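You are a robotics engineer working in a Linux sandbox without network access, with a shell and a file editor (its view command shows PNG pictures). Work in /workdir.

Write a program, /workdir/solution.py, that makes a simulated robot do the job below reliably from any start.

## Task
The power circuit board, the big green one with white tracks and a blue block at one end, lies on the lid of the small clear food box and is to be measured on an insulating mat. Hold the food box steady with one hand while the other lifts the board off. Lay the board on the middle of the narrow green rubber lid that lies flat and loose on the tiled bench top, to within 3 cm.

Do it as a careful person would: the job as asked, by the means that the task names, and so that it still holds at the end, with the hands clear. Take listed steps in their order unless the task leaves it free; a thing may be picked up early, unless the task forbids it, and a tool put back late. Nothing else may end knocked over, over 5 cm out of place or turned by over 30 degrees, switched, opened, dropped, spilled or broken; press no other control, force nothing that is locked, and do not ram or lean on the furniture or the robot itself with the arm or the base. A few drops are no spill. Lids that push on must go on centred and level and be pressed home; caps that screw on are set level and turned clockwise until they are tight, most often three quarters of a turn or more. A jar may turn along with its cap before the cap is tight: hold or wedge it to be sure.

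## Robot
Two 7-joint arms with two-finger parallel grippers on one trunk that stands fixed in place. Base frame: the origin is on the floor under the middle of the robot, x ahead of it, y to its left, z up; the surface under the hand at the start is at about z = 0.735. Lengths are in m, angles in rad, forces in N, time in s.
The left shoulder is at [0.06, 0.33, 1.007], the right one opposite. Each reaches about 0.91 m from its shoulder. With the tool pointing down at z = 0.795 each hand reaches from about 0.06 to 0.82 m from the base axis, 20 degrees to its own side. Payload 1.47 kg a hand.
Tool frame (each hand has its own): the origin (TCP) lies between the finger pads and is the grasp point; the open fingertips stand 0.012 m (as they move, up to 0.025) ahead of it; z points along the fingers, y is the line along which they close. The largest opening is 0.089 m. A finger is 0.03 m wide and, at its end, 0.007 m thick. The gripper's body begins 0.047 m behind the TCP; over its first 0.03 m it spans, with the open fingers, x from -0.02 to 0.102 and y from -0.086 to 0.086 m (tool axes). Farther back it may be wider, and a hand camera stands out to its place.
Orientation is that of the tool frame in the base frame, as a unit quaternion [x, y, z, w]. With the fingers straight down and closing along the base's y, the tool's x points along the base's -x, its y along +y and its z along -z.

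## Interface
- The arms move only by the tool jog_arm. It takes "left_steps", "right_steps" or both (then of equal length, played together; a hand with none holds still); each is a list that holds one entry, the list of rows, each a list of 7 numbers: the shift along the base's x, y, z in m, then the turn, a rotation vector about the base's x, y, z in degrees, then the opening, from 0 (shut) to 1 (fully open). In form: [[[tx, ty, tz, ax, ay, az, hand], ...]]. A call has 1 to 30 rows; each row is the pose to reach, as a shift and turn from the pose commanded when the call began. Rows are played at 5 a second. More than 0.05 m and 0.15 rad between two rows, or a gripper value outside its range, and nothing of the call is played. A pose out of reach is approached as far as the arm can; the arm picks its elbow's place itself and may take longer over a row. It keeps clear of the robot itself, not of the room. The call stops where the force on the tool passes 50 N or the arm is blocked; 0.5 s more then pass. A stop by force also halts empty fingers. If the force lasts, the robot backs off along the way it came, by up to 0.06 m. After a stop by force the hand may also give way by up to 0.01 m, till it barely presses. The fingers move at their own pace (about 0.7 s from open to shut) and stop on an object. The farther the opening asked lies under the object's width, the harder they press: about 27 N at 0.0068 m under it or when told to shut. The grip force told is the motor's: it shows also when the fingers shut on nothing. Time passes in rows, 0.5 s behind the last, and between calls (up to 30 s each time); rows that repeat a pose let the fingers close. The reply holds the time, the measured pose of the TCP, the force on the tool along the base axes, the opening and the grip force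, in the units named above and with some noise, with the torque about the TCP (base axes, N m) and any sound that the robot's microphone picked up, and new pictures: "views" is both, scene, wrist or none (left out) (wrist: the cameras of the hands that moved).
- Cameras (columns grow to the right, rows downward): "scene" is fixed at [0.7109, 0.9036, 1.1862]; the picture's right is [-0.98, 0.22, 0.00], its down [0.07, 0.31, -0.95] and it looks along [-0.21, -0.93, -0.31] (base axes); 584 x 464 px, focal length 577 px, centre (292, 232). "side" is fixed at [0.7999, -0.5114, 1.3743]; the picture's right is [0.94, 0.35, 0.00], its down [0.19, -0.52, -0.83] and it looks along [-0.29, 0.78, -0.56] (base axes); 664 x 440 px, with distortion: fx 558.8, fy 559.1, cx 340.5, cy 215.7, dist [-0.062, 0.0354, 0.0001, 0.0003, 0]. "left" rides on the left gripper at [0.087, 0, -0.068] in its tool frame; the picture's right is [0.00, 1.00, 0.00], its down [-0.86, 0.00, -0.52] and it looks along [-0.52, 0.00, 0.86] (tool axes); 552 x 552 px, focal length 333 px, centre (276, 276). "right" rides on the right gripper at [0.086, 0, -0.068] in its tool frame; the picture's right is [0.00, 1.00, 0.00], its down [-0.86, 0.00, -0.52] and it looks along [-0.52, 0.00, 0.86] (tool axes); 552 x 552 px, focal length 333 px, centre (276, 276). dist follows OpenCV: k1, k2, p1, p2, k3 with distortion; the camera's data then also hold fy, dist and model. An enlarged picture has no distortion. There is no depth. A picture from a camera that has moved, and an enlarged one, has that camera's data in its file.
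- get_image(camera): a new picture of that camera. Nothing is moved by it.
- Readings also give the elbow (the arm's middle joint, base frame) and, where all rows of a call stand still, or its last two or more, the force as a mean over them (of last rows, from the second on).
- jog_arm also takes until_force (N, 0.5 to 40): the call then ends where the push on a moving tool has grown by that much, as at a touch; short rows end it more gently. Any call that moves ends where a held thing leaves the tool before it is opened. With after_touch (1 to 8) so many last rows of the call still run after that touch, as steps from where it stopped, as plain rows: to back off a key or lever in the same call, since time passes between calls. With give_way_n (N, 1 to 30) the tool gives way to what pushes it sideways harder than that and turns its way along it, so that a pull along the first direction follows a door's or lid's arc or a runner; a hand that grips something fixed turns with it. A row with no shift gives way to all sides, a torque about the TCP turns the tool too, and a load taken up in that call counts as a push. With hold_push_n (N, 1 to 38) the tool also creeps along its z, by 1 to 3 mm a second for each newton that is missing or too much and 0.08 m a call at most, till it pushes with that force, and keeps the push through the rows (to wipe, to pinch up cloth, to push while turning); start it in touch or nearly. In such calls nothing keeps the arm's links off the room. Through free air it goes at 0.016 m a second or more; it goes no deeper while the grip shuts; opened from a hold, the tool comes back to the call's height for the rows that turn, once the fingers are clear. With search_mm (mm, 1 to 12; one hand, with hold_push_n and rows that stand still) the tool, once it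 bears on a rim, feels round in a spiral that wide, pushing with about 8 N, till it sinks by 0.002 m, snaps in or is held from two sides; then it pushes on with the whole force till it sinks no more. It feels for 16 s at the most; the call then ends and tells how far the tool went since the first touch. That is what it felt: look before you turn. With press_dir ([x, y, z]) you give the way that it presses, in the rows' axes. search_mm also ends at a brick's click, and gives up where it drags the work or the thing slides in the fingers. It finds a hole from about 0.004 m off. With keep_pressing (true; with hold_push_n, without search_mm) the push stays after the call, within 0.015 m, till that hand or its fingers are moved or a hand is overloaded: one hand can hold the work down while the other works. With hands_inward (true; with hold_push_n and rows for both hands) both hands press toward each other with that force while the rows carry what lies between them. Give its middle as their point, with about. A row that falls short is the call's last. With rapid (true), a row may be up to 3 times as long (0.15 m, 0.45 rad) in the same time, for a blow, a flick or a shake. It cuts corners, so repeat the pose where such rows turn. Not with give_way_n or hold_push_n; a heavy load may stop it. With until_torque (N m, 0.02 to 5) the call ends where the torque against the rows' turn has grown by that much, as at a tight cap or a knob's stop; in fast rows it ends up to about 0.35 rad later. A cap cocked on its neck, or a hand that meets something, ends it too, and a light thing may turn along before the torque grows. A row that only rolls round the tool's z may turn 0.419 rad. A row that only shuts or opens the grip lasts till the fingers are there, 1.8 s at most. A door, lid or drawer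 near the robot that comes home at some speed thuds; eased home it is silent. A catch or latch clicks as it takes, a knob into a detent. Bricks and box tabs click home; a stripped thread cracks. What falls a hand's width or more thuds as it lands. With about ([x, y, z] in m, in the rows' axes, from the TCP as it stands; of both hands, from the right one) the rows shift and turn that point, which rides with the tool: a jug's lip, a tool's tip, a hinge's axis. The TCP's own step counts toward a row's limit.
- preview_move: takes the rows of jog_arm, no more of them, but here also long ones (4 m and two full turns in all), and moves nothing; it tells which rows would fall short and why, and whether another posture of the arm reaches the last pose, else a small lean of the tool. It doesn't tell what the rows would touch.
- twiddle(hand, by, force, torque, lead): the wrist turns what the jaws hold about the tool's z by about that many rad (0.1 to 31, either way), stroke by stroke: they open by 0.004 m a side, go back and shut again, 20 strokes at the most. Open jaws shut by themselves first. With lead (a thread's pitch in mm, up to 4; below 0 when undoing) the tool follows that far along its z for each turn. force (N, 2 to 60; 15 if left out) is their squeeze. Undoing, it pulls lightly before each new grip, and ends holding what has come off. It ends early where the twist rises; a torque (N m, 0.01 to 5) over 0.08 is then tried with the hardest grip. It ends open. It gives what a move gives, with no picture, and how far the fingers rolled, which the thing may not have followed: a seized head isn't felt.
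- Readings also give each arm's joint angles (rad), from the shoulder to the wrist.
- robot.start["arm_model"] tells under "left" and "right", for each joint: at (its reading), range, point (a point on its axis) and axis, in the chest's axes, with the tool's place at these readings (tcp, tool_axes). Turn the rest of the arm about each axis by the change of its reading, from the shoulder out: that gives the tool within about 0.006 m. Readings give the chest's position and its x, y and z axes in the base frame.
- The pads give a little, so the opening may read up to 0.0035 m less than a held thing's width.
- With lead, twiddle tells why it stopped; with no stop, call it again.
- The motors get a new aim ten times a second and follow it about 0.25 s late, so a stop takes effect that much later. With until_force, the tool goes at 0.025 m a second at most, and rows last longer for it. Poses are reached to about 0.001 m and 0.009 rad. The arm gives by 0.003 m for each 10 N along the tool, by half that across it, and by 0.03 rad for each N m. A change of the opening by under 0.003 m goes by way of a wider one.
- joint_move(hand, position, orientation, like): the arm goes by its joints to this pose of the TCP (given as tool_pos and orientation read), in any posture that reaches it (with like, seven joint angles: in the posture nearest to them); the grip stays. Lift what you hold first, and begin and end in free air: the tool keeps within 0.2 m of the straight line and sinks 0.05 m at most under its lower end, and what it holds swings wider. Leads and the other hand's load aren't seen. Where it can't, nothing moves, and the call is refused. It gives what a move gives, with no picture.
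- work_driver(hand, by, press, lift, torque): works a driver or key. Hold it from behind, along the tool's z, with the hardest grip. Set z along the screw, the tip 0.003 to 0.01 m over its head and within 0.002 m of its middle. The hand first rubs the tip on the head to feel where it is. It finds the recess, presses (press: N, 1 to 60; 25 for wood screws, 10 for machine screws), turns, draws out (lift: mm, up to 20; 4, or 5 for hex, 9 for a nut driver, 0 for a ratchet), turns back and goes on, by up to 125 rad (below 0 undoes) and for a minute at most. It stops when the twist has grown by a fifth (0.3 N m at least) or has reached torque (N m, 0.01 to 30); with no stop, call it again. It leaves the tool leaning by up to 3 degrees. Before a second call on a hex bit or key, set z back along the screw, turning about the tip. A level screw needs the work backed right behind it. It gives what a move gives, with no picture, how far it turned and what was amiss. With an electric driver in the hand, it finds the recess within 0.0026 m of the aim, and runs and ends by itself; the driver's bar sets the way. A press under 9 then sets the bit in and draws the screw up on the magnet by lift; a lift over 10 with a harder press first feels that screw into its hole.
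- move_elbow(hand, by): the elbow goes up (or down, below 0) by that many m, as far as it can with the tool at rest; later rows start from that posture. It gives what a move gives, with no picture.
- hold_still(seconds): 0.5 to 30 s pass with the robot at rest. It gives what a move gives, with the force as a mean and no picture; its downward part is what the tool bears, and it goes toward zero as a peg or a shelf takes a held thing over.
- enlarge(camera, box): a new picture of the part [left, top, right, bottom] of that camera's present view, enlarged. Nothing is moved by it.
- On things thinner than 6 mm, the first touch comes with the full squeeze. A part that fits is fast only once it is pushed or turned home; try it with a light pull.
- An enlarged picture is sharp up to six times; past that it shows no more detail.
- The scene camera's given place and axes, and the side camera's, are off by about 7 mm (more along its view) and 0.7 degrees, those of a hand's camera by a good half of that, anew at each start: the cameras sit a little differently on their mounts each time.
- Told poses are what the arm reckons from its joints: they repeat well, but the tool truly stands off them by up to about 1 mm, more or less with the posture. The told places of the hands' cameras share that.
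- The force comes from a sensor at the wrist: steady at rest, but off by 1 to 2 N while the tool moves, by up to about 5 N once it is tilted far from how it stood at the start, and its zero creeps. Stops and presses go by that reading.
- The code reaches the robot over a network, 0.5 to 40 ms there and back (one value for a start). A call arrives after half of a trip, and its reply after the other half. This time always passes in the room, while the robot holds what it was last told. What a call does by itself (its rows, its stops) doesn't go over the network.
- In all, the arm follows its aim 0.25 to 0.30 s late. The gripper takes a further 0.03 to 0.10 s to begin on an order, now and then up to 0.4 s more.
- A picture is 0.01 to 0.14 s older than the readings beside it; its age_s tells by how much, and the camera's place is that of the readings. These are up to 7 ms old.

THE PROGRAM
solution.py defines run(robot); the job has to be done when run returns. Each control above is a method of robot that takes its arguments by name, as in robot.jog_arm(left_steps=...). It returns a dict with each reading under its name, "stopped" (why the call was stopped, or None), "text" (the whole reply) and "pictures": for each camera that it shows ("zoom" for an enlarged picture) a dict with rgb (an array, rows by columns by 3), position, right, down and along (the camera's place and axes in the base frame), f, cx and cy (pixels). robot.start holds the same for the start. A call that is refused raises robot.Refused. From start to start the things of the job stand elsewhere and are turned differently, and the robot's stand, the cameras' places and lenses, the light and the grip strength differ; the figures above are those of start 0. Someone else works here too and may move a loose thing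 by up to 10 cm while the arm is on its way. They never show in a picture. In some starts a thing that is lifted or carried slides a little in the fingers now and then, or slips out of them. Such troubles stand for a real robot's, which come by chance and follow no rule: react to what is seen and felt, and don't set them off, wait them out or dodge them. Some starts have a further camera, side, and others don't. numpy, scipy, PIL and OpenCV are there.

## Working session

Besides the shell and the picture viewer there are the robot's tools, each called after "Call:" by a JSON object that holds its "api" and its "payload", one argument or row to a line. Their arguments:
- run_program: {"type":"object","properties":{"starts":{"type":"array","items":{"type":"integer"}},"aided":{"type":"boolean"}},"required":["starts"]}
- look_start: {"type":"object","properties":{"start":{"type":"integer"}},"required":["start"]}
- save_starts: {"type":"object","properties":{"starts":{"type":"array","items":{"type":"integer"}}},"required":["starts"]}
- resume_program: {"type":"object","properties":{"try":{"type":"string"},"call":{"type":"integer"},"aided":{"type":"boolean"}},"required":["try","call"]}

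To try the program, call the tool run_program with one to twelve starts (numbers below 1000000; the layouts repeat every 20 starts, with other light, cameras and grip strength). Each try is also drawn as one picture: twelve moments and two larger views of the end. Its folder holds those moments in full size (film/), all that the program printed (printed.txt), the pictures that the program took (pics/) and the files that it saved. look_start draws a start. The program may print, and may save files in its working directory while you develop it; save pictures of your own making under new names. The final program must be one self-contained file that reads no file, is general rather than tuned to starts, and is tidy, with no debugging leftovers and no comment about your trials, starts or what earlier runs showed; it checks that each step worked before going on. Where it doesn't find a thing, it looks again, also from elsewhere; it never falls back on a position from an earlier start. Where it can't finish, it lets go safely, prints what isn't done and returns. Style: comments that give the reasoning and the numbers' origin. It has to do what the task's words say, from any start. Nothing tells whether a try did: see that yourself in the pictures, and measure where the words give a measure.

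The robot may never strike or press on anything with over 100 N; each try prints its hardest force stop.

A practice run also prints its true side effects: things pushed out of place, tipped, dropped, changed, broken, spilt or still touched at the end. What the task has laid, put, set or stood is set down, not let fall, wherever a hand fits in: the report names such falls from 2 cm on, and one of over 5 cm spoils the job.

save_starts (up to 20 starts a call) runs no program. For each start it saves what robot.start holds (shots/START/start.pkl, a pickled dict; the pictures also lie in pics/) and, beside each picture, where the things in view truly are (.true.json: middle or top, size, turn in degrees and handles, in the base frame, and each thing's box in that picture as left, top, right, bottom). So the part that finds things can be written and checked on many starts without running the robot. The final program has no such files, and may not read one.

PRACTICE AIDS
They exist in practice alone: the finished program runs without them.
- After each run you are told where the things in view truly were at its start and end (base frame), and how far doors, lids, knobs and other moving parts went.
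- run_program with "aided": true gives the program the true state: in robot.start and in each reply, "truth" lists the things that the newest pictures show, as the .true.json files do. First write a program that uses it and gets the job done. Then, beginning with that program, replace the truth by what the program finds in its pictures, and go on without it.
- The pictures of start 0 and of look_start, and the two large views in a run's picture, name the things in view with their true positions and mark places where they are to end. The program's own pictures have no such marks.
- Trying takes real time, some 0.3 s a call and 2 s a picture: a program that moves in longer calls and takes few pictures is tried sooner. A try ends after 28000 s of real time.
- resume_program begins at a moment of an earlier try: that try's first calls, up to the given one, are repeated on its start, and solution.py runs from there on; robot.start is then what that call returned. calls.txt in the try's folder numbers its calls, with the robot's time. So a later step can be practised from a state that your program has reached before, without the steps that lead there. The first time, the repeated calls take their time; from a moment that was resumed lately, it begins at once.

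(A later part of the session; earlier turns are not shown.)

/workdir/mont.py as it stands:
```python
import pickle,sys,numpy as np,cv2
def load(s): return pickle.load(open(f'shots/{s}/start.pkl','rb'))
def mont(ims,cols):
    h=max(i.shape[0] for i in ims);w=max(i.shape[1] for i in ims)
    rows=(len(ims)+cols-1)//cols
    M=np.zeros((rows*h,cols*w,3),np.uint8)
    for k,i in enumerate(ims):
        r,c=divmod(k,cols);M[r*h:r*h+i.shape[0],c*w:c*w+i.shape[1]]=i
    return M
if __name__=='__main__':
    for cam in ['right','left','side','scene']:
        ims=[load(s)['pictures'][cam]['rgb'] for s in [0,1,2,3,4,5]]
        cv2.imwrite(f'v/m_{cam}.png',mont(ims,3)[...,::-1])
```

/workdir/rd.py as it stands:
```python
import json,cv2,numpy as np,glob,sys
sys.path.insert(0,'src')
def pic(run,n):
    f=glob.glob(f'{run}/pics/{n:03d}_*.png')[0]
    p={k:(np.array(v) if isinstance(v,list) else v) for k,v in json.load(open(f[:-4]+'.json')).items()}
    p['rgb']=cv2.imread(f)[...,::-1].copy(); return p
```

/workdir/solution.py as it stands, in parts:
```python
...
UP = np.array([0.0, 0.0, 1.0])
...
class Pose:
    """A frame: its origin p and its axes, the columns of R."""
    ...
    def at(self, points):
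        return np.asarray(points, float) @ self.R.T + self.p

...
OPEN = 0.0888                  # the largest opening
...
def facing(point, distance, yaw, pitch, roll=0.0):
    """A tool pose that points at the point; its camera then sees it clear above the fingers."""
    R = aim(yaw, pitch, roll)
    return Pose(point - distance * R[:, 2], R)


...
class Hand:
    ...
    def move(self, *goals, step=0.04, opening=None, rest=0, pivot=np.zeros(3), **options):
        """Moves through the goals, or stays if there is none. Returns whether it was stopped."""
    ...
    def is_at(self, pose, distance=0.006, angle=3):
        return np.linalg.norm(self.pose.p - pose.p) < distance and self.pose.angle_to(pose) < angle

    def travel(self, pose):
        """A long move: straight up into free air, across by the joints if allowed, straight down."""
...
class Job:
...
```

Call:
{"api": "run_program", "payload": {
  "starts": [10100,10221,10342,10463,10584,10605,10726,10847,10968,11089,11110,11231]
}}

```text
start 10100: the program ran to its end; ended at 96 s after 89 calls; force stops 0; side effects: none; picture: runs/016_start10100/film.png
truly, at the start (base frame, m): small food box middle [0.805, 0.106, 0.797], turned -112.0 degrees; power circuit board middle [0.794, 0.111, 0.829], turned -77.0 degrees; spare green lid middle [0.387, 0.146, 0.737], turned -89.0 degrees; soldering gun plug middle [0.518, -0.025, 0.773], turned -99.0 degrees; power strip switch middle [0.55, -0.03, 0.765], turned to 12.0 degrees (shut -12.0, open 12.0); soldering gun cord middle [0.579, -0.021, 0.758]; power strip middle [0.597, -0.037, 0.748], turned -99.0 degrees; red analogue probe middle [0.731, -0.066, 0.784], turned -161.0 degrees; steel wire middle [0.747, -0.1, 0.782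], turned -90.0 degrees; steel cap middle [0.691, -0.177, 0.743], turned -90.0 degrees; red multimeter probe middle [0.67, 0.115, 0.739], turned 70.0 degrees; thermostat middle [0.74, -0.186, 0.79], turned -55.0 degrees; washer middle [0.759, -0.129, 0.781], turned -90.0 degrees; black analogue probe middle [0.753, 0.028, 0.784], turned 122.0 degrees; paper scrap middle [0.766, 0.019, 0.78], its own corners [[0.731, 0.032, 0.78], [0.744, -0.011, 0.78], [0.802, 0.006, 0.78], [0.789, 0.049, 0.78]], 100% lying open; screw middle [0.802, -0.088, 0.799], turned 140.0 degrees
truly, at the end (base frame, m): small food box middle [0.806, 0.104, 0.797], turned -113.0 degrees; power circuit board middle [0.385, 0.144, 0.751], turned 1.0 degrees; spare green lid middle [0.387, 0.146, 0.737], turned -89.0 degrees; soldering gun plug middle [0.518, -0.025, 0.773], turned -99.0 degrees; power strip switch middle [0.55, -0.03, 0.765], turned to 12.0 degrees (shut -12.0, open 12.0); soldering gun cord middle [0.579, -0.021, 0.758]; power strip middle [0.597, -0.037, 0.748], turned -99.0 degrees; key scrap board middle [0.625, 0.555, 0.746], turned -80.0 degrees; red multimeter probe middle [0.67, 0.115, 0.739], turned 70.0 degrees; green carrier bag middle [0.608, 0.637, 0.762]; yellow scrap board middle [0.648, 0.578, 0.758], turned -58.0 degrees
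truly, parts that move: power strip switch turns from -12 (shut) to 12 (open) degrees: 12 at the start, 12 to 12 on the way, 12 at the end; red clip jaw turns from 0 (shut) to 28 (open) degrees: -0 at the start, -0 to -0 on the way, -0 at the end; black clip jaw turns from 0 (shut) to 28 (open) degrees: -0 at the start, -0 to -0 on the way, -0 at the end; soldering gun trigger slides from 0 (shut) to 4 (open) mm: -0 at the start, -0 to -0 on the way, -0 at the end; front stand clip turns from 0 (shut) to 28 (open) degrees: -0 at the start, -0 to -0 on the way, -0 at the end; combination pliers handle turns from 0 (shut) to 32 (open) degrees: -0 at the start, -0 to -0 on the way, -0 at the end
The board slipped out of the fingers; it is picked up again.
Done: the board lies on the middle of the rubber lid.

start 10221: the program ran to its end; ended at 111 s after 97 calls; force stops 0; side effects: none; picture: runs/016_start10221/film.png
truly, at the start (base frame, m): small food box middle [0.855, 0.056, 0.797], turned -112.0 degrees; power circuit board middle [0.844, 0.061, 0.829], turned -77.0 degrees; spare green lid middle [0.496, 0.272, 0.737], turned 4.0 degrees; soldering gun plug middle [0.568, -0.075, 0.773], turned -99.0 degrees; power strip switch middle [0.599, -0.08, 0.765], turned to 12.0 degrees (shut -12.0, open 12.0); soldering gun cord middle [0.629, -0.071, 0.758]; power strip middle [0.647, -0.087, 0.748], turned -99.0 degrees; steel cap middle [0.741, -0.227, 0.743], turned -90.0 degrees; steel wire middle [0.797, -0.15, 0.782], turned -90.0 degrees; red analogue probe middle [0.781, -0.116, 0.784], turned -161.0 degrees; thermostat middle [0.79, -0.236, 0.79], turned -55.0 degrees; red multimeter probe middle [0.72, 0.065, 0.739],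 turned 70.0 degrees
truly, at the end (base frame, m): small food box middle [0.856, 0.055, 0.797], turned -111.0 degrees; power circuit board middle [0.497, 0.27, 0.751], turned -87.0 degrees; spare green lid middle [0.496, 0.272, 0.737], turned 4.0 degrees; soldering gun plug middle [0.568, -0.075, 0.773], turned -99.0 degrees; power strip switch middle [0.599, -0.08, 0.765], turned to 12.0 degrees (shut -12.0, open 12.0); red clip lead middle [0.717, 0.128, 0.75]; black clip lead middle [0.719, 0.142, 0.752]; soldering gun cord middle [0.629, -0.071, 0.758]; red multimeter probe middle [0.72, 0.065, 0.739], turned 70.0 degrees; power strip middle [0.647, -0.087, 0.748], turned -99.0 degrees; crocodile clip middle [0.77, 0.112, 0.782], turned -40.0 degrees; red clip jaw middle [0.769, 0.113, 0.787], turned to -0.0 degrees (shut 0.0, open 28.0); crocodile clip middle [0.785, 0.128, 0.782], turned 10.0 degrees; black clip jaw middle [0.784, 0.128, 0.787], turned to -0.0 degrees (shut 0.0, open 28.0); black multimeter lead middle [0.803, 0.206, 0.776]; black multimeter probe middle [0.829, 0.178, 0.784], turned 1.0 degrees
truly, parts that move: power strip switch turns from -12 (shut) to 12 (open) degrees: 12 at the start, 12 to 12 on the way, 12 at the end; black clip jaw turns from 0 (shut) to 28 (open) degrees: -0 at the start, -0 to -0 on the way, -0 at the end; red clip jaw turns from 0 (shut) to 28 (open) degrees: -0 at the start, -0 to -0 on the way, -0 at the end; front stand clip turns from 0 (shut) to 28 (open) degrees: -0 at the start, -0 to -0 on the way, -0 at the end; soldering gun trigger slides from 0 (shut) to 4 (open) mm: -0 at the start, -0 to -0 on the way, -0 at the end; combination pliers handle turns from 0 (shut) to 32 (open) degrees: -0 at the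 start, -0 to 0.6 on the way, 0.6 at the end; long nose pliers handle turns from 0 (shut) to 32 (open) degrees: 0 at the start, 0 to 0 on the way, 0 at the end
The board slipped out of the fingers; it is picked up again.
Done: the board lies on the middle of the rubber lid.

start 10342: the program ran to its end; ended at 78 s after 75 calls; force stops 0; side effects: none; picture: runs/016_start10342/film.png
truly, at the start (base frame, m): small food box middle [0.805, 0.056, 0.797], turned -112.0 degrees; power circuit board middle [0.794, 0.061, 0.829], turned -77.0 degrees; spare green lid middle [0.472, 0.11, 0.737], turned -7.0 degrees; soldering gun plug middle [0.518, -0.074, 0.773], turned -99.0 degrees; power strip switch middle [0.55, -0.08, 0.765], turned to 12.0 degrees (shut -12.0, open 12.0); soldering gun cord middle [0.579, -0.071, 0.758]; power strip middle [0.597, -0.087, 0.748], turned -99.0 degrees; black clip lead middle [0.669, 0.143, 0.752]; red clip lead middle [0.667, 0.128, 0.75]
truly, at the end (base frame, m): small food box middle [0.807, 0.055, 0.797], turned -112.0 degrees; power circuit board middle [0.47, 0.112, 0.751], turned -98.0 degrees; spare green lid middle [0.472, 0.11, 0.737], turned -7.0 degrees; soldering gun plug middle [0.518, -0.074, 0.773], turned -99.0 degrees; power strip switch middle [0.55, -0.08, 0.765], turned to 12.0 degrees (shut -12.0, open 12.0); soldering gun cord middle [0.579, -0.071, 0.758]; power strip middle [0.597, -0.087, 0.748], turned -99.0 degrees; red multimeter probe middle [0.67, 0.066, 0.739], turned 70.0 degrees; red clip lead middle [0.667, 0.128, 0.75]; black clip lead middle [0.669, 0.143, 0.752]; green carrier bag middle [0.608, 0.587, 0.762]; key scrap board middle [0.625, 0.505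, 0.746], turned -80.0 degrees; crocodile clip middle [0.72, 0.112, 0.782], turned -40.0 degrees; red clip jaw middle [0.719, 0.113, 0.787], turned to -0.0 degrees (shut 0.0, open 28.0); yellow scrap board middle [0.648, 0.528, 0.758], turned -58.0 degrees; crocodile clip middle [0.735, 0.128, 0.782], turned 10.0 degrees
truly, parts that move: power strip switch turns from -12 (shut) to 12 (open) degrees: 12 at the start, 12 to 12 on the way, 12 at the end; black clip jaw turns from 0 (shut) to 28 (open) degrees: -0 at the start, -0 to -0 on the way, -0 at the end; red clip jaw turns from 0 (shut) to 28 (open) degrees: -0 at the start, -0 to -0 on the way, -0 at the end; front stand clip turns from 0 (shut) to 28 (open) degrees: -0 at the start, -0 to -0 on the way, -0 at the end; soldering gun trigger slides from 0 (shut) to 4 (open) mm: -0 at the start, -0 to -0 on the way, -0 at the end; combination pliers handle turns from 0 (shut) to 32 (open) degrees: -0 at the start, -0 to -0 on the way, -0 at the end
Done: the board lies on the middle of the rubber lid.

start 10463: the program ran to its end; ended at 103 s after 93 calls; force stops 0; side effects: none; picture: runs/016_start10463/film.png
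truly, at the start (base frame, m): small food box middle [0.855, 0.106, 0.797], turned -112.0 degrees; power circuit board middle [0.844, 0.111, 0.829], turned -77.0 degrees; spare green lid middle [0.483, 0.245, 0.737], turned -78.0 degrees; soldering gun plug middle [0.568, -0.025, 0.773], turned -99.0 degrees; power strip switch middle [0.6, -0.03, 0.765], turned to 12.0 degrees (shut -12.0, open 12.0); soldering gun cord middle [0.629, -0.021, 0.758]; black clip lead middle [0.719, 0.192, 0.752]; red clip lead middle [0.717, 0.178, 0.75]; power strip middle [0.647, -0.037, 0.748], turned -99.0 degrees; red clip jaw middle [0.769, 0.163, 0.787], turned to -0.0 degrees (shut 0.0, open 28.0); crocodile clip middle [0.77, 0.162, 0.782], turned -40.0 degrees; red multimeter probe middle [0.72, 0.115, 0.739], turned 70.0 degrees; crocodile clip middle [0.785, 0.178, 0.782], turned 10.0 degrees; black clip jaw middle [0.784, 0.178, 0.787], turned to -0.0 degrees (shut 0.0, open 28.0)
truly, at the end (base frame, m): small food box middle [0.858, 0.102, 0.797], turned -112.0 degrees; power circuit board middle [0.485, 0.243, 0.751], turned -168.0 degrees; spare green lid middle [0.483, 0.245, 0.737], turned -78.0 degrees; black clip lead middle [0.719, 0.192, 0.752]; soldering gun plug middle [0.568, -0.025, 0.773], turned -99.0 degrees; red clip lead middle [0.717, 0.178, 0.75]; power strip switch middle [0.6, -0.03, 0.765], turned to 12.0 degrees (shut -12.0, open 12.0); key scrap board middle [0.675, 0.555, 0.746], turned -80.0 degrees; red multimeter probe middle [0.72, 0.115, 0.739], turned 70.0 degrees; soldering gun cord middle [0.629, -0.021, 0.758]; crocodile clip middle [0.77, 0.162, 0.782], turned -40.0 degrees
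truly, parts that move: power strip switch turns from -12 (shut) to 12 (open) degrees: 12 at the start, 12 to 12 on the way, 12 at the end; red clip jaw turns from 0 (shut) to 28 (open) degrees: -0 at the start, -0 to -0 on the way, -0 at the end; black clip jaw turns from 0 (shut) to 28 (open) degrees: -0 at the start, -0 to -0 on the way, -0 at the end; soldering gun trigger slides from 0 (shut) to 4 (open) mm: -0 at the start, -0 to -0 on the way, -0 at the end; combination pliers handle turns from 0 (shut) to 32 (open) degrees: -0 at the start, -0 to 0.6 on the way, 0.6 at the end; front stand clip turns from 0 (shut) to 28 (open) degrees: -0 at the start, -0 to -0 on the way, -0 at the end; long nose pliers handle turns from 0 (shut) to 32 (open) degrees: 0 at the start, 0 to 0 on the way, 0 at the end
The board slipped out of the fingers; it is picked up again.
Done: the board lies on the middle of the rubber lid.

start 10584: the program ran to its end; ended at 83 s after 75 calls; force stops 0; side effects: none; picture: runs/016_start10584/film.png
truly, at the start (base frame, m): small food box middle [0.805, 0.056, 0.797], turned -112.0 degrees; power circuit board middle [0.794, 0.061, 0.829], turned -77.0 degrees; spare green lid middle [0.365, 0.212, 0.737], turned -166.0 degrees; soldering gun plug middle [0.518, -0.075, 0.773], turned -99.0 degrees; power strip switch middle [0.549, -0.08, 0.765], turned to 12.0 degrees (shut -12.0, open 12.0); soldering gun cord middle [0.579, -0.071, 0.758]; black clip lead middle [0.669, 0.142, 0.752]; red clip lead middle [0.667, 0.128, 0.75]; power strip middle [0.597, -0.087, 0.748], turned -99.0 degrees; red clip jaw middle [0.719, 0.113, 0.787], turned to -0.0 degrees (shut 0.0, open 28.0); crocodile clip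 middle [0.72, 0.112, 0.782], turned -40.0 degrees; black clip jaw middle [0.734, 0.128, 0.787], turned to -0.0 degrees (shut 0.0, open 28.0); crocodile clip middle [0.735, 0.128, 0.782], turned 10.0 degrees; red multimeter probe middle [0.67, 0.065, 0.739], turned 70.0 degrees; black multimeter lead middle [0.753, 0.206, 0.776]
truly, at the end (base frame, m): small food box middle [0.805, 0.056, 0.797], turned -112.0 degrees; power circuit board middle [0.366, 0.211, 0.751], turned -76.0 degrees; spare green lid middle [0.365, 0.212, 0.737], turned -166.0 degrees; soldering gun plug middle [0.518, -0.075, 0.773], turned -99.0 degrees; power strip switch middle [0.549, -0.08, 0.765], turned to 12.0 degrees (shut -12.0, open 12.0); soldering gun cord middle [0.579, -0.071, 0.758]; power strip middle [0.597, -0.087, 0.748], turned -99.0 degrees; green carrier bag middle [0.608, 0.587, 0.762]; key scrap board middle [0.625, 0.505, 0.746], turned -80.0 degrees; yellow scrap board middle [0.648, 0.528, 0.758], turned -58.0 degrees; red multimeter probe middle [0.67, 0.065, 0.739], turned 70.0 degrees; red clip lead middle [0.667, 0.128, 0.75]; black clip lead middle [0.669, 0.142, 0.752]
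truly, parts that move: power strip switch turns from -12 (shut) to 12 (open) degrees: 12 at the start, 12 to 12 on the way, 12 at the end; red clip jaw turns from 0 (shut) to 28 (open) degrees: -0 at the start, -0 to -0 on the way, -0 at the end; black clip jaw turns from 0 (shut) to 28 (open) degrees: -0 at the start, -0 to -0 on the way, -0 at the end; front stand clip turns from 0 (shut) to 28 (open) degrees: -0 at the start, -0 to -0 on the way, -0 at the end; soldering gun trigger slides from 0 (shut) to 4 (open) mm: -0 at the start, -0 to -0 on the way, -0 at the end; combination pliers handle turns from 0 (shut) to 32 (open) degrees: -0 at the start, -0 to -0 on the way, -0 at the end
Done: the board lies on the middle of the rubber lid.

start 10605: the program ran to its end; ended at 84 s after 74 calls; force stops 0; side effects: none; picture: runs/016_start10605/film.png
truly, at the start (base frame, m): small food box middle [0.855, 0.056, 0.797], turned -112.0 degrees; power circuit board middle [0.844, 0.061, 0.829], turned -77.0 degrees; spare green lid middle [0.511, 0.233, 0.737], turned -145.0 degrees; soldering gun plug middle [0.568, -0.074, 0.773], turned -99.0 degrees; power strip switch middle [0.6, -0.08, 0.765], turned to 12.0 degrees (shut -12.0, open 12.0); soldering gun cord middle [0.629, -0.071, 0.758]; black clip lead middle [0.719, 0.143, 0.752]; power strip middle [0.647, -0.087, 0.748], turned -99.0 degrees; red clip lead middle [0.717, 0.128, 0.75]; crocodile clip middle [0.77, 0.112, 0.782], turned -40.0 degrees; red clip jaw middle [0.769, 0.113, 0.787], turned to -0.0 degrees (shut 0.0, open 28.0); black clip jaw middle [0.784, 0.128, 0.787], turned to -0.0 degrees (shut 0.0, open 28.0); crocodile clip middle [0.785, 0.128,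 0.782], turned 10.0 degrees; black multimeter lead middle [0.803, 0.207, 0.776]; key scrap board middle [0.675, 0.505, 0.746], turned -80.0 degrees; long nose pliers middle [0.829, 0.319, 0.785], turned -98.0 degrees
truly, at the end (base frame, m): small food box middle [0.854, 0.055, 0.797], turned -112.0 degrees; power circuit board middle [0.51, 0.234, 0.751], turned -55.0 degrees; spare green lid middle [0.511, 0.233, 0.737], turned -145.0 degrees; soldering gun plug middle [0.568, -0.074, 0.773], turned -99.0 degrees; power strip switch middle [0.6, -0.08, 0.765], turned to 12.0 degrees (shut -12.0, open 12.0); soldering gun cord middle [0.629, -0.071, 0.758]; power strip middle [0.647, -0.087, 0.748], turned -99.0 degrees; red multimeter probe middle [0.72, 0.066, 0.739], turned 70.0 degrees; red clip lead middle [0.717, 0.128, 0.75]; black clip lead middle [0.719, 0.143, 0.752]; crocodile clip middle [0.77, 0.112, 0.782], turned -40.0 degrees; red clip jaw middle [0.769, 0.113, 0.787], turned to -0.0 degrees (shut 0.0, open 28.0); crocodile clip middle [0.785, 0.128, 0.782], turned 10.0 degrees; black clip jaw middle [0.784, 0.128, 0.787], turned to -0.0 degrees (shut 0.0, open 28.0); red multimeter lead middle [0.809, 0.133, 0.774]; black analogue probe middle [0.803, -0.021, 0.784], turned 122.0 degrees
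truly, parts that move: power strip switch turns from -12 (shut) to 12 (open) degrees: 12 at the start, 12 to 12 on the way, 12 at the end; red clip jaw turns from 0 (shut) to 28 (open) degrees: -0 at the start, -0 to -0 on the way, -0 at the end; black clip jaw turns from 0 (shut) to 28 (open) degrees: -0 at the start, -0 to -0 on the way, -0 at the end; long nose pliers handle turns from 0 (shut) to 32 (open) degrees: 0 at the start, 0 to 0 on the way, 0 at the end; soldering gun trigger slides from 0 (shut) to 4 (open) mm: -0 at the start, -0 to -0 on the way, -0 at the end; combination pliers handle turns from 0 (shut) to 32 (open) degrees: -0 at the start, -0 to -0 on the way, -0 at the end
Done: the board lies on the middle of the rubber lid.

start 10726: the program ran to its end; ended at 85 s after 77 calls; force stops 0; side effects: none; picture: runs/016_start10726/film.png
truly, at the start (base frame, m): small food box middle [0.855, 0.056, 0.797], turned -112.0 degrees; power circuit board middle [0.844, 0.061, 0.829], turned -77.0 degrees; spare green lid middle [0.488, 0.116, 0.737], turned 172.0 degrees; soldering gun plug middle [0.568, -0.075, 0.773], turned -99.0 degrees; power strip switch middle [0.599, -0.08, 0.765], turned to 12.0 degrees (shut -12.0, open 12.0); soldering gun cord middle [0.629, -0.071, 0.758]; power strip middle [0.647, -0.087, 0.748], turned -99.0 degrees
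truly, at the end (base frame, m): small food box middle [0.857, 0.052, 0.797], turned -112.0 degrees; power circuit board middle [0.487, 0.116, 0.751], turned -98.0 degrees; spare green lid middle [0.488, 0.116, 0.737], turned 172.0 degrees; soldering gun plug middle [0.568, -0.075, 0.773], turned -99.0 degrees; power strip switch middle [0.599, -0.08, 0.765], turned to 12.0 degrees (shut -12.0, open 12.0); soldering gun cord middle [0.629, -0.071, 0.758]; power strip middle [0.647, -0.087, 0.748], turned -99.0 degrees; red multimeter probe middle [0.72, 0.065, 0.739], turned 70.0 degrees; red clip lead middle [0.717, 0.128, 0.75]; black clip lead middle [0.719, 0.142, 0.752]; green carrier bag middle [0.658, 0.587, 0.762]
truly, parts that move: power strip switch turns from -12 (shut) to 12 (open) degrees: 12 at the start, 12 to 12 on the way, 12 at the end; black clip jaw turns from 0 (shut) to 28 (open) degrees: -0 at the start, -0 to -0 on the way, -0 at the end; red clip jaw turns from 0 (shut) to 28 (open) degrees: -0 at the start, -0 to -0 on the way, -0 at the end; soldering gun trigger slides from 0 (shut) to 4 (open) mm: -0 at the start, -0 to -0 on the way, -0 at the end; front stand clip turns from 0 (shut) to 28 (open) degrees: -0 at the start, -0 to -0 on the way, -0 at the end; combination pliers handle turns from 0 (shut) to 32 (open) degrees: -0 at the start, -0 to -0 on the way, -0 at the end
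Done: the board lies on the middle of the rubber lid.

start 10847: the program ran to its end; ended at 85 s after 75 calls; force stops 0; side effects: none; picture: runs/016_start10847/film.png
truly, at the start (base frame, m): small food box middle [0.805, 0.056, 0.797], turned -112.0 degrees; power circuit board middle [0.794, 0.061, 0.829], turned -77.0 degrees; spare green lid middle [0.383, 0.268, 0.737], turned 126.0 degrees; soldering gun plug middle [0.518, -0.074, 0.773], turned -99.0 degrees; power strip switch middle [0.55, -0.08, 0.765], turned to 12.0 degrees (shut -12.0, open 12.0); soldering gun cord middle [0.579, -0.071, 0.758]; power strip middle [0.597, -0.087, 0.748], turned -99.0 degrees
truly, at the end (base frame, m): small food box middle [0.807, 0.054, 0.797], turned -112.0 degrees; power circuit board middle [0.38, 0.268, 0.751], turned 36.0 degrees; spare green lid middle [0.383, 0.268, 0.737], turned 126.0 degrees; soldering gun plug middle [0.518, -0.074, 0.773], turned -99.0 degrees; power strip switch middle [0.55, -0.08, 0.765], turned to 12.0 degrees (shut -12.0, open 12.0); soldering gun cord middle [0.579, -0.071, 0.758]; power strip middle [0.597, -0.087, 0.748], turned -99.0 degrees; red clip lead middle [0.667, 0.128, 0.75]; black clip lead middle [0.669, 0.143, 0.752]; red multimeter probe middle [0.67, 0.066, 0.739], turned 70.0 degrees; crocodile clip middle [0.72, 0.112, 0.782], turned -40.0 degrees; red clip jaw middle [0.719, 0.113, 0.787], turned to -0.0 degrees (shut 0.0, open 28.0); crocodile clip middle [0.735, 0.128, 0.782], turned 10.0 degrees; black clip jaw middle [0.734, 0.128, 0.787], turned to -0.0 degrees (shut 0.0, open 28.0); red multimeter lead middle [0.759, 0.133, 0.774]; green carrier bag middle [0.608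, 0.587, 0.762]
truly, parts that move: power strip switch turns from -12 (shut) to 12 (open) degrees: 12 at the start, 12 to 12 on the way, 12 at the end; black clip jaw turns from 0 (shut) to 28 (open) degrees: -0 at the start, -0 to -0 on the way, -0 at the end; red clip jaw turns from 0 (shut) to 28 (open) degrees: -0 at the start, -0 to -0 on the way, -0 at the end; front stand clip turns from 0 (shut) to 28 (open) degrees: -0 at the start, -0 to -0 on the way, -0 at the end; soldering gun trigger slides from 0 (shut) to 4 (open) mm: -0 at the start, -0 to -0 on the way, -0 at the end; combination pliers handle turns from 0 (shut) to 32 (open) degrees: -0 at the start, -0 to -0 on the way, -0 at the end
Done: the board lies on the middle of the rubber lid.

start 10968: the program ran to its end; ended at 271 s after 100 calls; force stops 0; side effects: none; picture: runs/016_start10968/film.png
truly, at the start (base frame, m): small food box middle [0.805, 0.056, 0.797], turned -112.0 degrees; power circuit board middle [0.794, 0.061, 0.829], turned -77.0 degrees; spare green lid middle [0.32, 0.17, 0.737], turned -45.0 degrees; soldering gun plug middle [0.518, -0.075, 0.773], turned -99.0 degrees; power strip switch middle [0.549, -0.08, 0.765], turned to 12.0 degrees (shut -12.0, open 12.0); soldering gun cord middle [0.579, -0.071, 0.758]; power strip middle [0.597, -0.087, 0.748], turned -99.0 degrees; black clip lead middle [0.669, 0.142, 0.752]; red clip lead middle [0.667, 0.128, 0.75]; red clip jaw middle [0.719, 0.113, 0.787], turned to -0.0 degrees (shut 0.0, open 28.0); crocodile clip middle [0.72, 0.112, 0.782], turned -40.0 degrees; black clip jaw middle [0.734, 0.128, 0.787], turned to -0.0 degrees (shut 0.0, open 28.0); crocodile clip middle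 [0.735, 0.128, 0.782], turned 10.0 degrees; black multimeter lead middle [0.753, 0.206, 0.776]; black multimeter probe middle [0.779, 0.178, 0.784], turned 1.0 degrees; long nose pliers middle [0.779, 0.319, 0.785], turned -98.0 degrees
truly, at the end (base frame, m): small food box middle [0.806, 0.055, 0.797], turned -112.0 degrees; power circuit board middle [0.481, 0.145, 0.745], turned 113.0 degrees; spare green lid middle [0.32, 0.17, 0.737], turned -45.0 degrees; green carrier bag middle [0.608, 0.587, 0.762]; fan cord middle [0.622, -0.487, 0.742]; key scrap board middle [0.625, 0.505, 0.746], turned -80.0 degrees; yellow scrap board middle [0.648, 0.528, 0.758], turned -58.0 degrees
truly, parts that move: power strip switch turns from -12 (shut) to 12 (open) degrees: 12 at the start, 12 to 12 on the way, 12 at the end; red clip jaw turns from 0 (shut) to 28 (open) degrees: -0 at the start, -0 to -0 on the way, -0 at the end; black clip jaw turns from 0 (shut) to 28 (open) degrees: -0 at the start, -0 to -0 on the way, -0 at the end; long nose pliers handle turns from 0 (shut) to 32 (open) degrees: 0 at the start, 0 to 0 on the way, 0 at the end; soldering gun trigger slides from 0 (shut) to 4 (open) mm: -0 at the start, -0 to -0 on the way, -0 at the end; front stand clip turns from 0 (shut) to 28 (open) degrees: -0 at the start, -0 to -0 on the way, -0 at the end; combination pliers handle turns from 0 (shut) to 32 (open) degrees: -0 at the start, -0 to 0.6 on the way, 0.6 at the end
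The board slipped out of the fingers; it is picked up again.
The board slipped out of the fingers; it is picked up again.
Not done: the board was not found. The board has still to be laid on the middle of the rubber lid.

start 11089: the program ran to its end; ended at 76 s after 73 calls; force stops 0; side effects: none; picture: runs/016_start11089/film.png
truly, at the start (base frame, m): small food box middle [0.855, 0.056, 0.797], turned -112.0 degrees; power circuit board middle [0.844, 0.061, 0.829], turned -77.0 degrees; spare green lid middle [0.434, 0.089, 0.737], turned 49.0 degrees; soldering gun plug middle [0.568, -0.075, 0.773], turned -99.0 degrees; power strip switch middle [0.599, -0.08, 0.765], turned to 12.0 degrees (shut -12.0, open 12.0); soldering gun cord middle [0.629, -0.071, 0.758]; power strip middle [0.647, -0.087, 0.748], turned -99.0 degrees; key scrap board middle [0.675, 0.505, 0.746], turned -80.0 degrees; yellow scrap board middle [0.698, 0.528, 0.758], turned -58.0 degrees; long nose pliers handle middle [0.815, 0.34, 0.785], turned to 0.0 degrees (shut 0.0, open 32.0); long nose pliers middle [0.829, 0.319, 0.785], turned -98.0 degrees; cooker power key middle [0.876, 0.446, 0.894], slid to -0.0 (shut 0.0, open 0.002); cooker lock key middle [0.87, 0.494, 0.894], slid to -0.0 (shut 0.0, open 0.001); green carrier bag middle [0.658, 0.587, 0.762]; solder spool middle [0.836, 0.276, 0.79], turned -70.0 degrees; black multimeter lead middle [0.803, 0.206, 0.776]
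truly, at the end (base frame, m): small food box middle [0.855, 0.055, 0.797], turned -112.0 degrees; power circuit board middle [0.435, 0.089, 0.751], turned -41.0 degrees; spare green lid middle [0.434, 0.089, 0.737], turned 49.0 degrees; soldering gun plug middle [0.568, -0.075, 0.773], turned -99.0 degrees; power strip switch middle [0.599, -0.08, 0.765], turned to 12.0 degrees (shut -12.0, open 12.0); soldering gun cord middle [0.629, -0.071, 0.758]; power strip middle [0.647, -0.087, 0.748], turned -99.0 degrees; green carrier bag middle [0.658, 0.587, 0.762]
truly, parts that move: power strip switch turns from -12 (shut) to 12 (open) degrees: 12 at the start, 12 to 12 on the way, 12 at the end; long nose pliers handle turns from 0 (shut) to 32 (open) degrees: 0 at the start, 0 to 0 on the way, 0 at the end; cooker power key slides from 0 (shut) to 2 (open) mm: -0 at the start, -0 to -0 on the way, -0 at the end; cooker lock key slides from 0 (shut) to 1 (open) mm: -0 at the start, -0 to -0 on the way, -0 at the end; cooker milk key slides from 0 (shut) to 1 (open) mm: -0 at the start, -0 to -0 on the way, -0 at the end; cooker warm key slides from 0 (shut) to 1 (open) mm: -0 at the start, -0 to -0 on the way, -0 at the end; black clip jaw turns from 0 (shut) to 28 (open) degrees: -0 at the start, -0 to -0 on the way, -0 at the end; red clip jaw turns from 0 (shut) to 28 (open) degrees: -0 at the start, -0 to -0 on the way, -0 at the end
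Done: the board lies on the middle of the rubber lid.

start 11110: the program ran to its end; ended at 102 s after 94 calls; force stops 0; side effects: none; picture: runs/016_start11110/film.png
truly, at the start (base frame, m): small food box middle [0.805, 0.056, 0.797], turned -112.0 degrees; power circuit board middle [0.794, 0.061, 0.829], turned -77.0 degrees; spare green lid middle [0.37, 0.287, 0.737], turned 152.0 degrees; soldering gun plug middle [0.518, -0.074, 0.773], turned -99.0 degrees; power strip switch middle [0.55, -0.08, 0.765], turned to 12.0 degrees (shut -12.0, open 12.0); soldering gun cord middle [0.579, -0.071, 0.758]; power strip middle [0.597, -0.087, 0.748], turned -99.0 degrees; red analogue probe middle [0.731, -0.116, 0.784], turned -161.0 degrees; red multimeter probe middle [0.67, 0.066, 0.739], turned 70.0 degrees; steel wire middle [0.747, -0.15, 0.782], turned -90.0 degrees; steel cap middle [0.691, -0.227, 0.743], turned -90.0 degrees; thermostat middle [0.74, -0.236, 0.79], turned -55.0 degrees; black analogue probe middle [0.753, -0.021, 0.784], turned 122.0 degrees; paper scrap middle [0.766, -0.031, 0.78], its own corners [[0.731, -0.018, 0.78], [0.744, -0.061, 0.78], [0.802, -0.044, 0.78], [0.789, -0.001, 0.78]], 100% lying open; red clip lead middle [0.667, 0.128, 0.75]; red clip jaw middle [0.719, 0.113, 0.787], turned to -0.0 degrees (shut 0.0, open 28.0)
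truly, at the end (base frame, m): small food box middle [0.806, 0.054, 0.797], turned -112.0 degrees; power circuit board middle [0.372, 0.287, 0.751], turned -121.0 degrees; spare green lid middle [0.37, 0.287, 0.737], turned 152.0 degrees; key scrap board middle [0.625, 0.505, 0.746], turned -80.0 degrees; green carrier bag middle [0.608, 0.587, 0.762]; yellow scrap board middle [0.648, 0.528, 0.758], turned -58.0 degrees; brown scrap board middle [0.63, 0.61, 0.746], turned -115.0 degrees; fan cord middle [0.623, -0.487, 0.742]; long nose pliers handle middle [0.765, 0.34, 0.785], turned to 0.0 degrees (shut 0.0, open 32.0); long nose pliers middle [0.779, 0.319, 0.785], turned -98.0 degrees
truly, parts that move: power strip switch turns from -12 (shut) to 12 (open) degrees: 12 at the start, 12 to 12 on the way, 12 at the end; red clip jaw turns from 0 (shut) to 28 (open) degrees: -0 at the start, -0 to -0 on the way, -0 at the end; black clip jaw turns from 0 (shut) to 28 (open) degrees: -0 at the start, -0 to -0 on the way, -0 at the end; front stand clip turns from 0 (shut) to 28 (open) degrees: -0 at the start, -0 to -0 on the way, -0 at the end; soldering gun trigger slides from 0 (shut) to 4 (open) mm: -0 at the start, -0 to -0 on the way, -0 at the end; combination pliers handle turns from 0 (shut) to 32 (open) degrees: -0 at the start, -0 to 0.6 on the way, 0.6 at the end; long nose pliers handle turns from 0 (shut) to 32 (open) degrees: 0 at the start, 0 to 0 on the way, 0 at the end; clip bar turns from -30 (shut) to 30 (open) degrees: -0 at the start, -0 to -0 on the way, -0 at the end
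The board slipped out of the fingers; it is picked up again.
Done: the board lies on the middle of the rubber lid.

start 11231: the program ran to its end; ended at 97 s after 92 calls; force stops 0; side effects: none; picture: runs/016_start11231/film.png
truly, at the start (base frame, m): small food box middle [0.855, 0.006, 0.797], turned -112.0 degrees; power circuit board middle [0.844, 0.011, 0.829], turned -77.0 degrees; spare green lid middle [0.409, 0.041, 0.737], turned -48.0 degrees; soldering gun plug middle [0.568, -0.125, 0.773], turned -99.0 degrees; power strip switch middle [0.599, -0.13, 0.765], turned to 12.0 degrees (shut -12.0, open 12.0); soldering gun cord middle [0.629, -0.121, 0.758]; power strip middle [0.647, -0.137, 0.748], turned -99.0 degrees; red multimeter probe middle [0.72, 0.015, 0.739], turned 70.0 degrees; red analogue probe middle [0.781, -0.166, 0.784], turned -161.0 degrees; steel wire middle [0.797, -0.2, 0.782], turned -90.0 degrees; steel cap middle [0.741, -0.277, 0.743], turned -90.0 degrees; black analogue probe middle [0.803, -0.072, 0.784], turned 122.0 degrees; thermostat middle [0.79, -0.286, 0.79], turned -55.0 degrees; red clip lead middle [0.717, 0.078, 0.75]; paper scrap middle [0.816, -0.081, 0.78], its own corners [[0.781, -0.068, 0.78], [0.794, -0.111, 0.78], [0.852, -0.094, 0.78], [0.839, -0.051, 0.78]], 100% lying open; red clip jaw middle [0.769, 0.063, 0.787], turned to -0.0 degrees (shut 0.0, open 28.0)
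truly, at the end (base frame, m): small food box middle [0.857, 0.007, 0.797], turned -110.0 degrees; power circuit board middle [0.412, 0.041, 0.751], turned -137.0 degrees; spare green lid middle [0.409, 0.041, 0.737], turned -48.0 degrees; soldering gun plug middle [0.568, -0.125, 0.773], turned -99.0 degrees; power strip switch middle [0.599, -0.13, 0.765], turned to 12.0 degrees (shut -12.0, open 12.0); soldering gun cord middle [0.629, -0.121, 0.758]; power strip middle [0.647, -0.137, 0.748], turned -99.0 degrees
truly, parts that move: power strip switch turns from -12 (shut) to 12 (open) degrees: 12 at the start, 12 to 12 on the way, 12 at the end; red clip jaw turns from 0 (shut) to 28 (open) degrees: -0 at the start, -0 to -0 on the way, -0 at the end; black clip jaw turns from 0 (shut) to 28 (open) degrees: -0 at the start, -0 to -0 on the way, -0 at the end; front stand clip turns from 0 (shut) to 28 (open) degrees: -0 at the start, -0 to -0 on the way, -0 at the end; soldering gun trigger slides from 0 (shut) to 4 (open) mm: -0 at the start, -0 to -0 on the way, -0 at the end; combination pliers handle turns from 0 (shut) to 32 (open) degrees: -0 at the start, -0 to 0.6 on the way, 0.6 at the end; long nose pliers handle turns from 0 (shut) to 32 (open) degrees: 0 at the start, 0 to 0 on the way, 0 at the end
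The board slipped out of the fingers; it is picked up again.
Done: the board lies on the middle of the rubber lid.
```

View /workdir/runs/016_start10968/film.png

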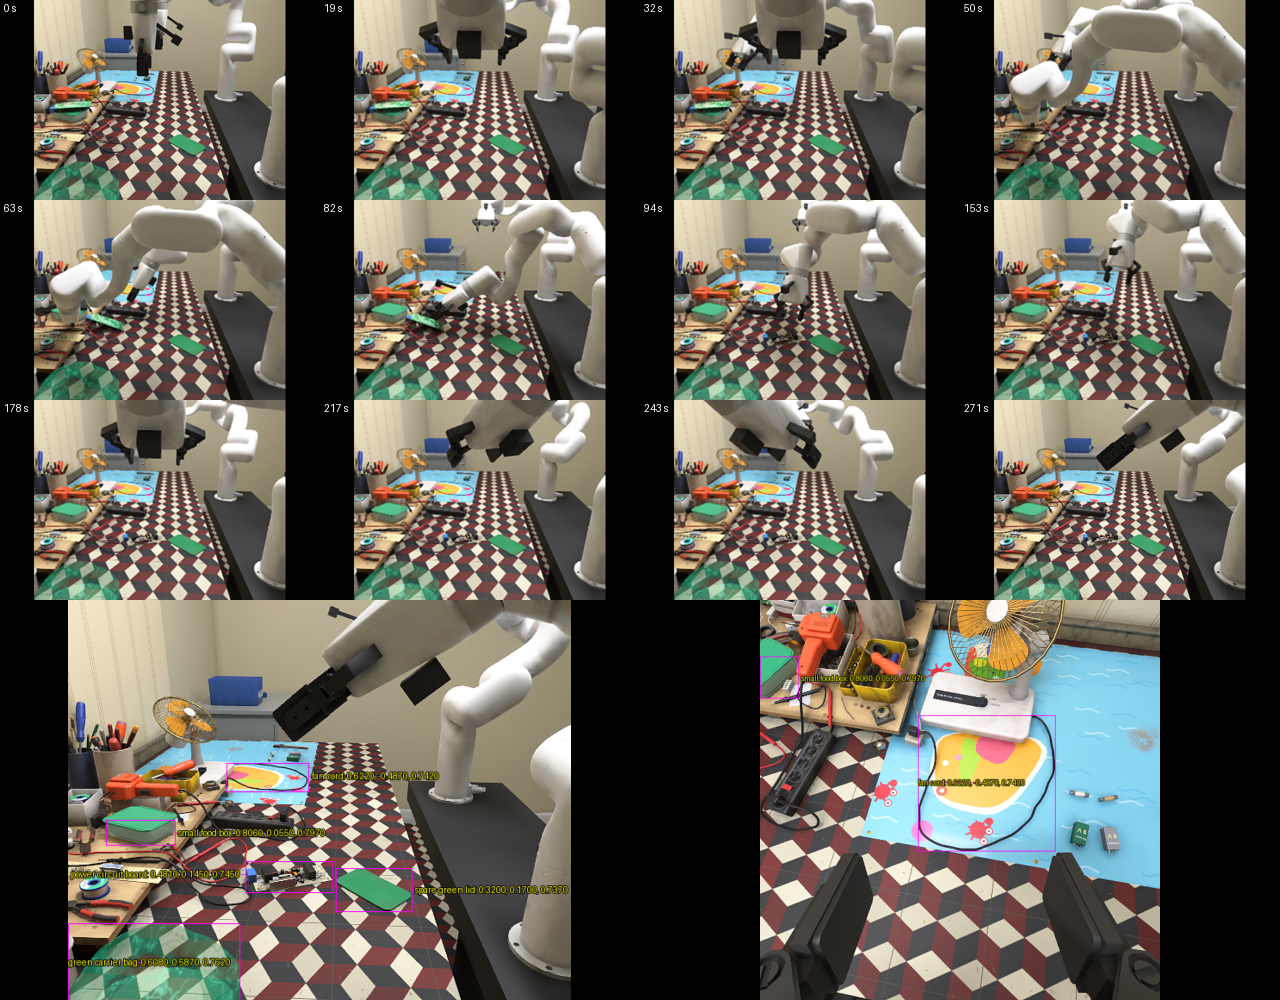

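```bash
cd /workdir && ls runs/016_start10968 runs/016_start10968/pics | head -120 | tr '\n' ' '; cut -c1-150 runs/016_start10968/calls.txt | sed -n 48,100p; cat show.py
```

```text
runs/016_start10968: calls.txt film film.png pics printed.txt solution.py  runs/016_start10968/pics: 000_left.json 000_left.png 000_right.json 000_right.png 000_scene.json 000_scene.png 000_side.json 000_side.png 001_left.json 001_left.png 006_left.json 006_left.png 008_left.json 008_left.png 011_left.json 011_left.png 013_left.json 013_left.png 018_right.json 018_right.png 021_right.json 021_right.png 023_right.json 023_right.png 026_right.json 026_right.png 027_left.json 027_left.png 028_right.json 028_right.png 029_right.json 029_right.png 030_right.json 030_right.png 031_right.json 031_right.png 034_right.json 034_right.png 037_right.json 037_right.png 050_right.json 050_right.png 052_right.json 052_right.png 058_right.json 058_right.png 063_right.json 063_right.png 066_right.json 066_right.png 076_left.json 076_left.png 079_left.json 079_left.png 085_left.json 085_left.png 087_left.json 087_left.png 088_left.json 088_left.png 089_right.json 089_right.png 096_left.json 096_left.png 097_left.json 097_left.png 099_right.json 099_right.png 101_side.json 101_side.png 103_scene.json 103_scene.png 106_left.json 106_left.png 107_right.json 107_right.png 111_left.json 111_left.png 114_right.json 114_right.png 117_left.json 117_left.png 120_right.json 120_right.png 123_left.json 123_left.png 126_right.json 126_right.png 48 60.5 s jog_arm
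49 60.5 s get_image
50 62.6 s jog_arm
51 64.2 s jog_arm
52 66.0 s jog_arm
53 66.1 s get_image
54 69.5 s joint_move
55 69.6 s get_image
56 70.9 s jog_arm
57 71.8 s jog_arm
58 73.7 s jog_arm
59 76.3 s joint_move
60 76.4 s preview_move
61 77.5 s jog_arm
62 79.9 s joint_move
63 80.9 s jog_arm
64 80.9 s get_image
65 82.3 s jog_arm
66 82.3 s get_image
67 83.5 s jog_arm
68 85.2 s jog_arm
69 86.7 s jog_arm
70 88.1 s jog_arm
71 88.1 s get_image
72 89.7 s jog_arm
73 89.8 s get_image
74 89.9 s get_image
75 89.9 s get_image
76 90.0 s preview_move
77 90.0 s preview_move
78 92.6 s jog_arm
79 94.2 s jog_arm
80 95.9 s jog_arm
81 96.0 s get_image
82 118.8 s get_image
83 141.8 s get_image
84 153.1 s get_image
85 161.9 s get_image
86 178.2 s joint_move
87 178.2 s get_image
88 191.3 s get_image
89 203.4 s joint_move
90 203.5 s get_image
91 216.7 s joint_move
92 216.7 s get_image
93 228.7 s joint_move
94 228.7 s get_image
95 243.2 s joint_move
96 243.2 s get_image
97 256.2 s joint_move
98 256.2 s get_image
99 271.4 s joint_move
100 271.4 s get_image
import sys
from rd import *
from mont import mont
run=sys.argv[1]
ims=[pic(run,int(n))['rgb'] for n in sys.argv[2:]]
cv2.imwrite('v/a.png',mont(ims,min(3,len(ims)))[...,::-1])
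```

```bash
cd /workdir && cat rd.py; python3 - <<'EOF'
import cv2
from mont import mont
r='runs/016_start10968/pics/'
ims=[cv2.imread(r+n)[...,::-1] for n in ('087_left.png','096_left.png','106_left.png')]
cv2.imwrite('v/a.png',mont(ims,3)[...,::-1])
EOF
```

```text
import json,cv2,numpy as np,glob,sys
sys.path.insert(0,'src')
def pic(run,n):
    f=glob.glob(f'{run}/pics/{n:03d}_*.png')[0]
    p={k:(np.array(v) if isinstance(v,list) else v) for k,v in json.load(open(f[:-4]+'.json')).items()}
    p['rgb']=cv2.imread(f)[...,::-1].copy(); return p
```

View /workdir/v/a.png

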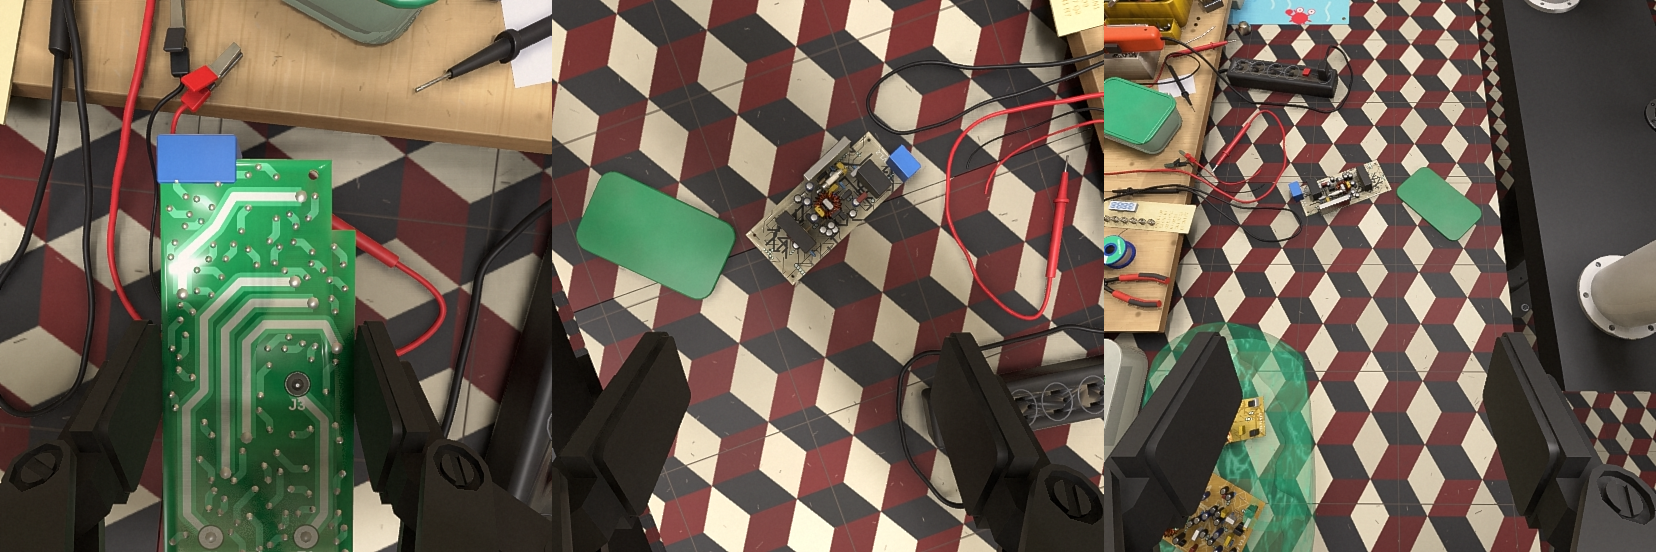

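```bash
cd /workdir && cp solution.py final_v1.py && cat > src/x_probe.py <<'EOF'


import pickle
def run(robot):
    print([k for k in robot.start])
    start = dict(robot.start)
    if "arm_model" not in start:
        old = pickle.load(open("/workdir/shots/8/start.pkl", "rb"))
        robot.start["arm_model"] = old["arm_model"]
    job = Job(robot)
    h = job.left
    p = np.array([0.481, 0.145, 0.745])
    h.move(opening=OPEN)
    out = []
    first = True
    for d, yaw, pitch in ((0.12, 23, 59), (0.12, -67, 59), (0.13, 23, 35), (0.13, -67, 35), (0.13, -20, 80), (0.19, -20, 55), (0.13, 70, 45), (0.13, -110, 45)):
        pose = facing(p, d, yaw, pitch)
        if d < 0.125:
            pose = Pose(pose.p + (p + 0.17 * UP - pose.at((0.087, 0, -0.068))), pose.R)
        if first: h.travel(pose)
        first = False
        h.move(pose, rest=2)
        r = robot.get_image(camera="left")
        print(h.is_at(pose), [t for t in r.get("truth", []) if "power circ" in t["name"]][:1] if not out else "")
        out.append(r["pictures"]["left"])
        if d < 0.125:
            out.append(robot.enlarge(camera="left", box=[96, 96, 456, 456])["pictures"]["zoom"])
    pickle.dump(out, open("views.pkl", "wb"))
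EOF
cat final_v1.py src/x_probe.py > solution.py
```

```text
(no output)
```

Call:
{"api": "resume_program", "payload": {
  "try": "016_start10968",
  "call": 80,
  "aided": true
}}

```text
start 10968: the program ran to its end; ended at 124 s after 21 calls; force stops 0; side effects: none; picture: runs/017_start10968/film.png
truly, at the start (base frame, m): small food box middle [0.805, 0.056, 0.797], turned -112.0 degrees; power circuit board middle [0.794, 0.061, 0.829], turned -77.0 degrees; spare green lid middle [0.32, 0.17, 0.737], turned -45.0 degrees; soldering gun plug middle [0.518, -0.075, 0.773], turned -99.0 degrees; power strip switch middle [0.549, -0.08, 0.765], turned to 12.0 degrees (shut -12.0, open 12.0); soldering gun cord middle [0.579, -0.071, 0.758]; power strip middle [0.597, -0.087, 0.748], turned -99.0 degrees; black clip lead middle [0.669, 0.142, 0.752]; red clip lead middle [0.667, 0.128, 0.75]; red clip jaw middle [0.719, 0.113, 0.787], turned to -0.0 degrees (shut 0.0, open 28.0); crocodile clip middle [0.72, 0.112, 0.782], turned -40.0 degrees; black clip jaw middle [0.734, 0.128, 0.787], turned to -0.0 degrees (shut 0.0, open 28.0); crocodile clip middle [0.735, 0.128, 0.782], turned 10.0 degrees; black multimeter lead middle [0.753, 0.206, 0.776]; black multimeter probe middle [0.779, 0.178, 0.784], turned 1.0 degrees; long nose pliers middle [0.779, 0.319, 0.785], turned -98.0 degrees
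truly, at the end (base frame, m): small food box middle [0.806, 0.055, 0.797], turned -112.0 degrees; power circuit board middle [0.481, 0.145, 0.745], turned 113.0 degrees; spare green lid middle [0.32, 0.17, 0.737], turned -45.0 degrees; black clip lead middle [0.67, 0.143, 0.752]; red clip lead middle [0.667, 0.128, 0.75]; crocodile clip middle [0.72, 0.114, 0.782], turned -37.0 degrees; red clip jaw middle [0.72, 0.114, 0.787], turned to -0.0 degrees (shut 0.0, open 28.0); crocodile clip middle [0.736, 0.129, 0.782], turned 8.0 degrees; black multimeter lead middle [0.753, 0.206, 0.776]; black clip jaw middle [0.735, 0.129, 0.787], turned to -0.0 degrees (shut 0.0, open 28.0); black multimeter probe middle [0.779, 0.178, 0.784], turned 1.0 degrees; red multimeter probe middle [0.678, 0.062, 0.739], turned 64.0 degrees; long nose pliers middle [0.779, 0.319, 0.785], turned -98.0 degrees; red multimeter lead middle [0.759, 0.133, 0.774]; long nose pliers handle middle [0.765, 0.34, 0.785], turned to 0.0 degrees (shut 0.0, open 32.0); solder spool middle [0.786, 0.276, 0.79], turned -70.0 degrees
truly, parts that move: power strip switch turns from -12 (shut) to 12 (open) degrees: 12 at the start, 12 to 12 on the way, 12 at the end; red clip jaw turns from 0 (shut) to 28 (open) degrees: -0 at the start, -0 to -0 on the way, -0 at the end; black clip jaw turns from 0 (shut) to 28 (open) degrees: -0 at the start, -0 to -0 on the way, -0 at the end; long nose pliers handle turns from 0 (shut) to 32 (open) degrees: 0 at the start, 0 to 0 on the way, 0 at the end; soldering gun trigger slides from 0 (shut) to 4 (open) mm: -0 at the start, -0 to -0 on the way, -0 at the end; front stand clip turns from 0 (shut) to 28 (open) degrees: -0 at the start, -0 to -0 on the way, -0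 at the end; combination pliers handle turns from 0 (shut) to 32 (open) degrees: -0 at the start, -0 to 0.6 on the way, 0.6 at the end
['stopped', 'text', 'time_s', 'left_tool_pos', 'left_orientation', 'left_ft_force', 'left_moment', 'left_grip_width', 'left_gripper_force', 'left_joint angles', 'left_elbow', 'right_tool_pos', 'right_orientation', 'right_ft_force', 'right_moment', 'right_grip_width', 'right_gripper_force', 'right_joint angles', 'right_elbow', "left joints allow a turn about the tool's z of", 'chest position', 'chest axes', 'truth', 'pictures', 'arm_model']
True [{'name': 'power circuit board', 'centre': [0.481, 0.145, 0.745], 'size': [0.065, 0.156, 0.022], 'yaw': 113.0, 'tilt': 180, 'foot_top_z': [0.734, 0.757]}]
True 
True 
True 
True 
True 
False 
True
```

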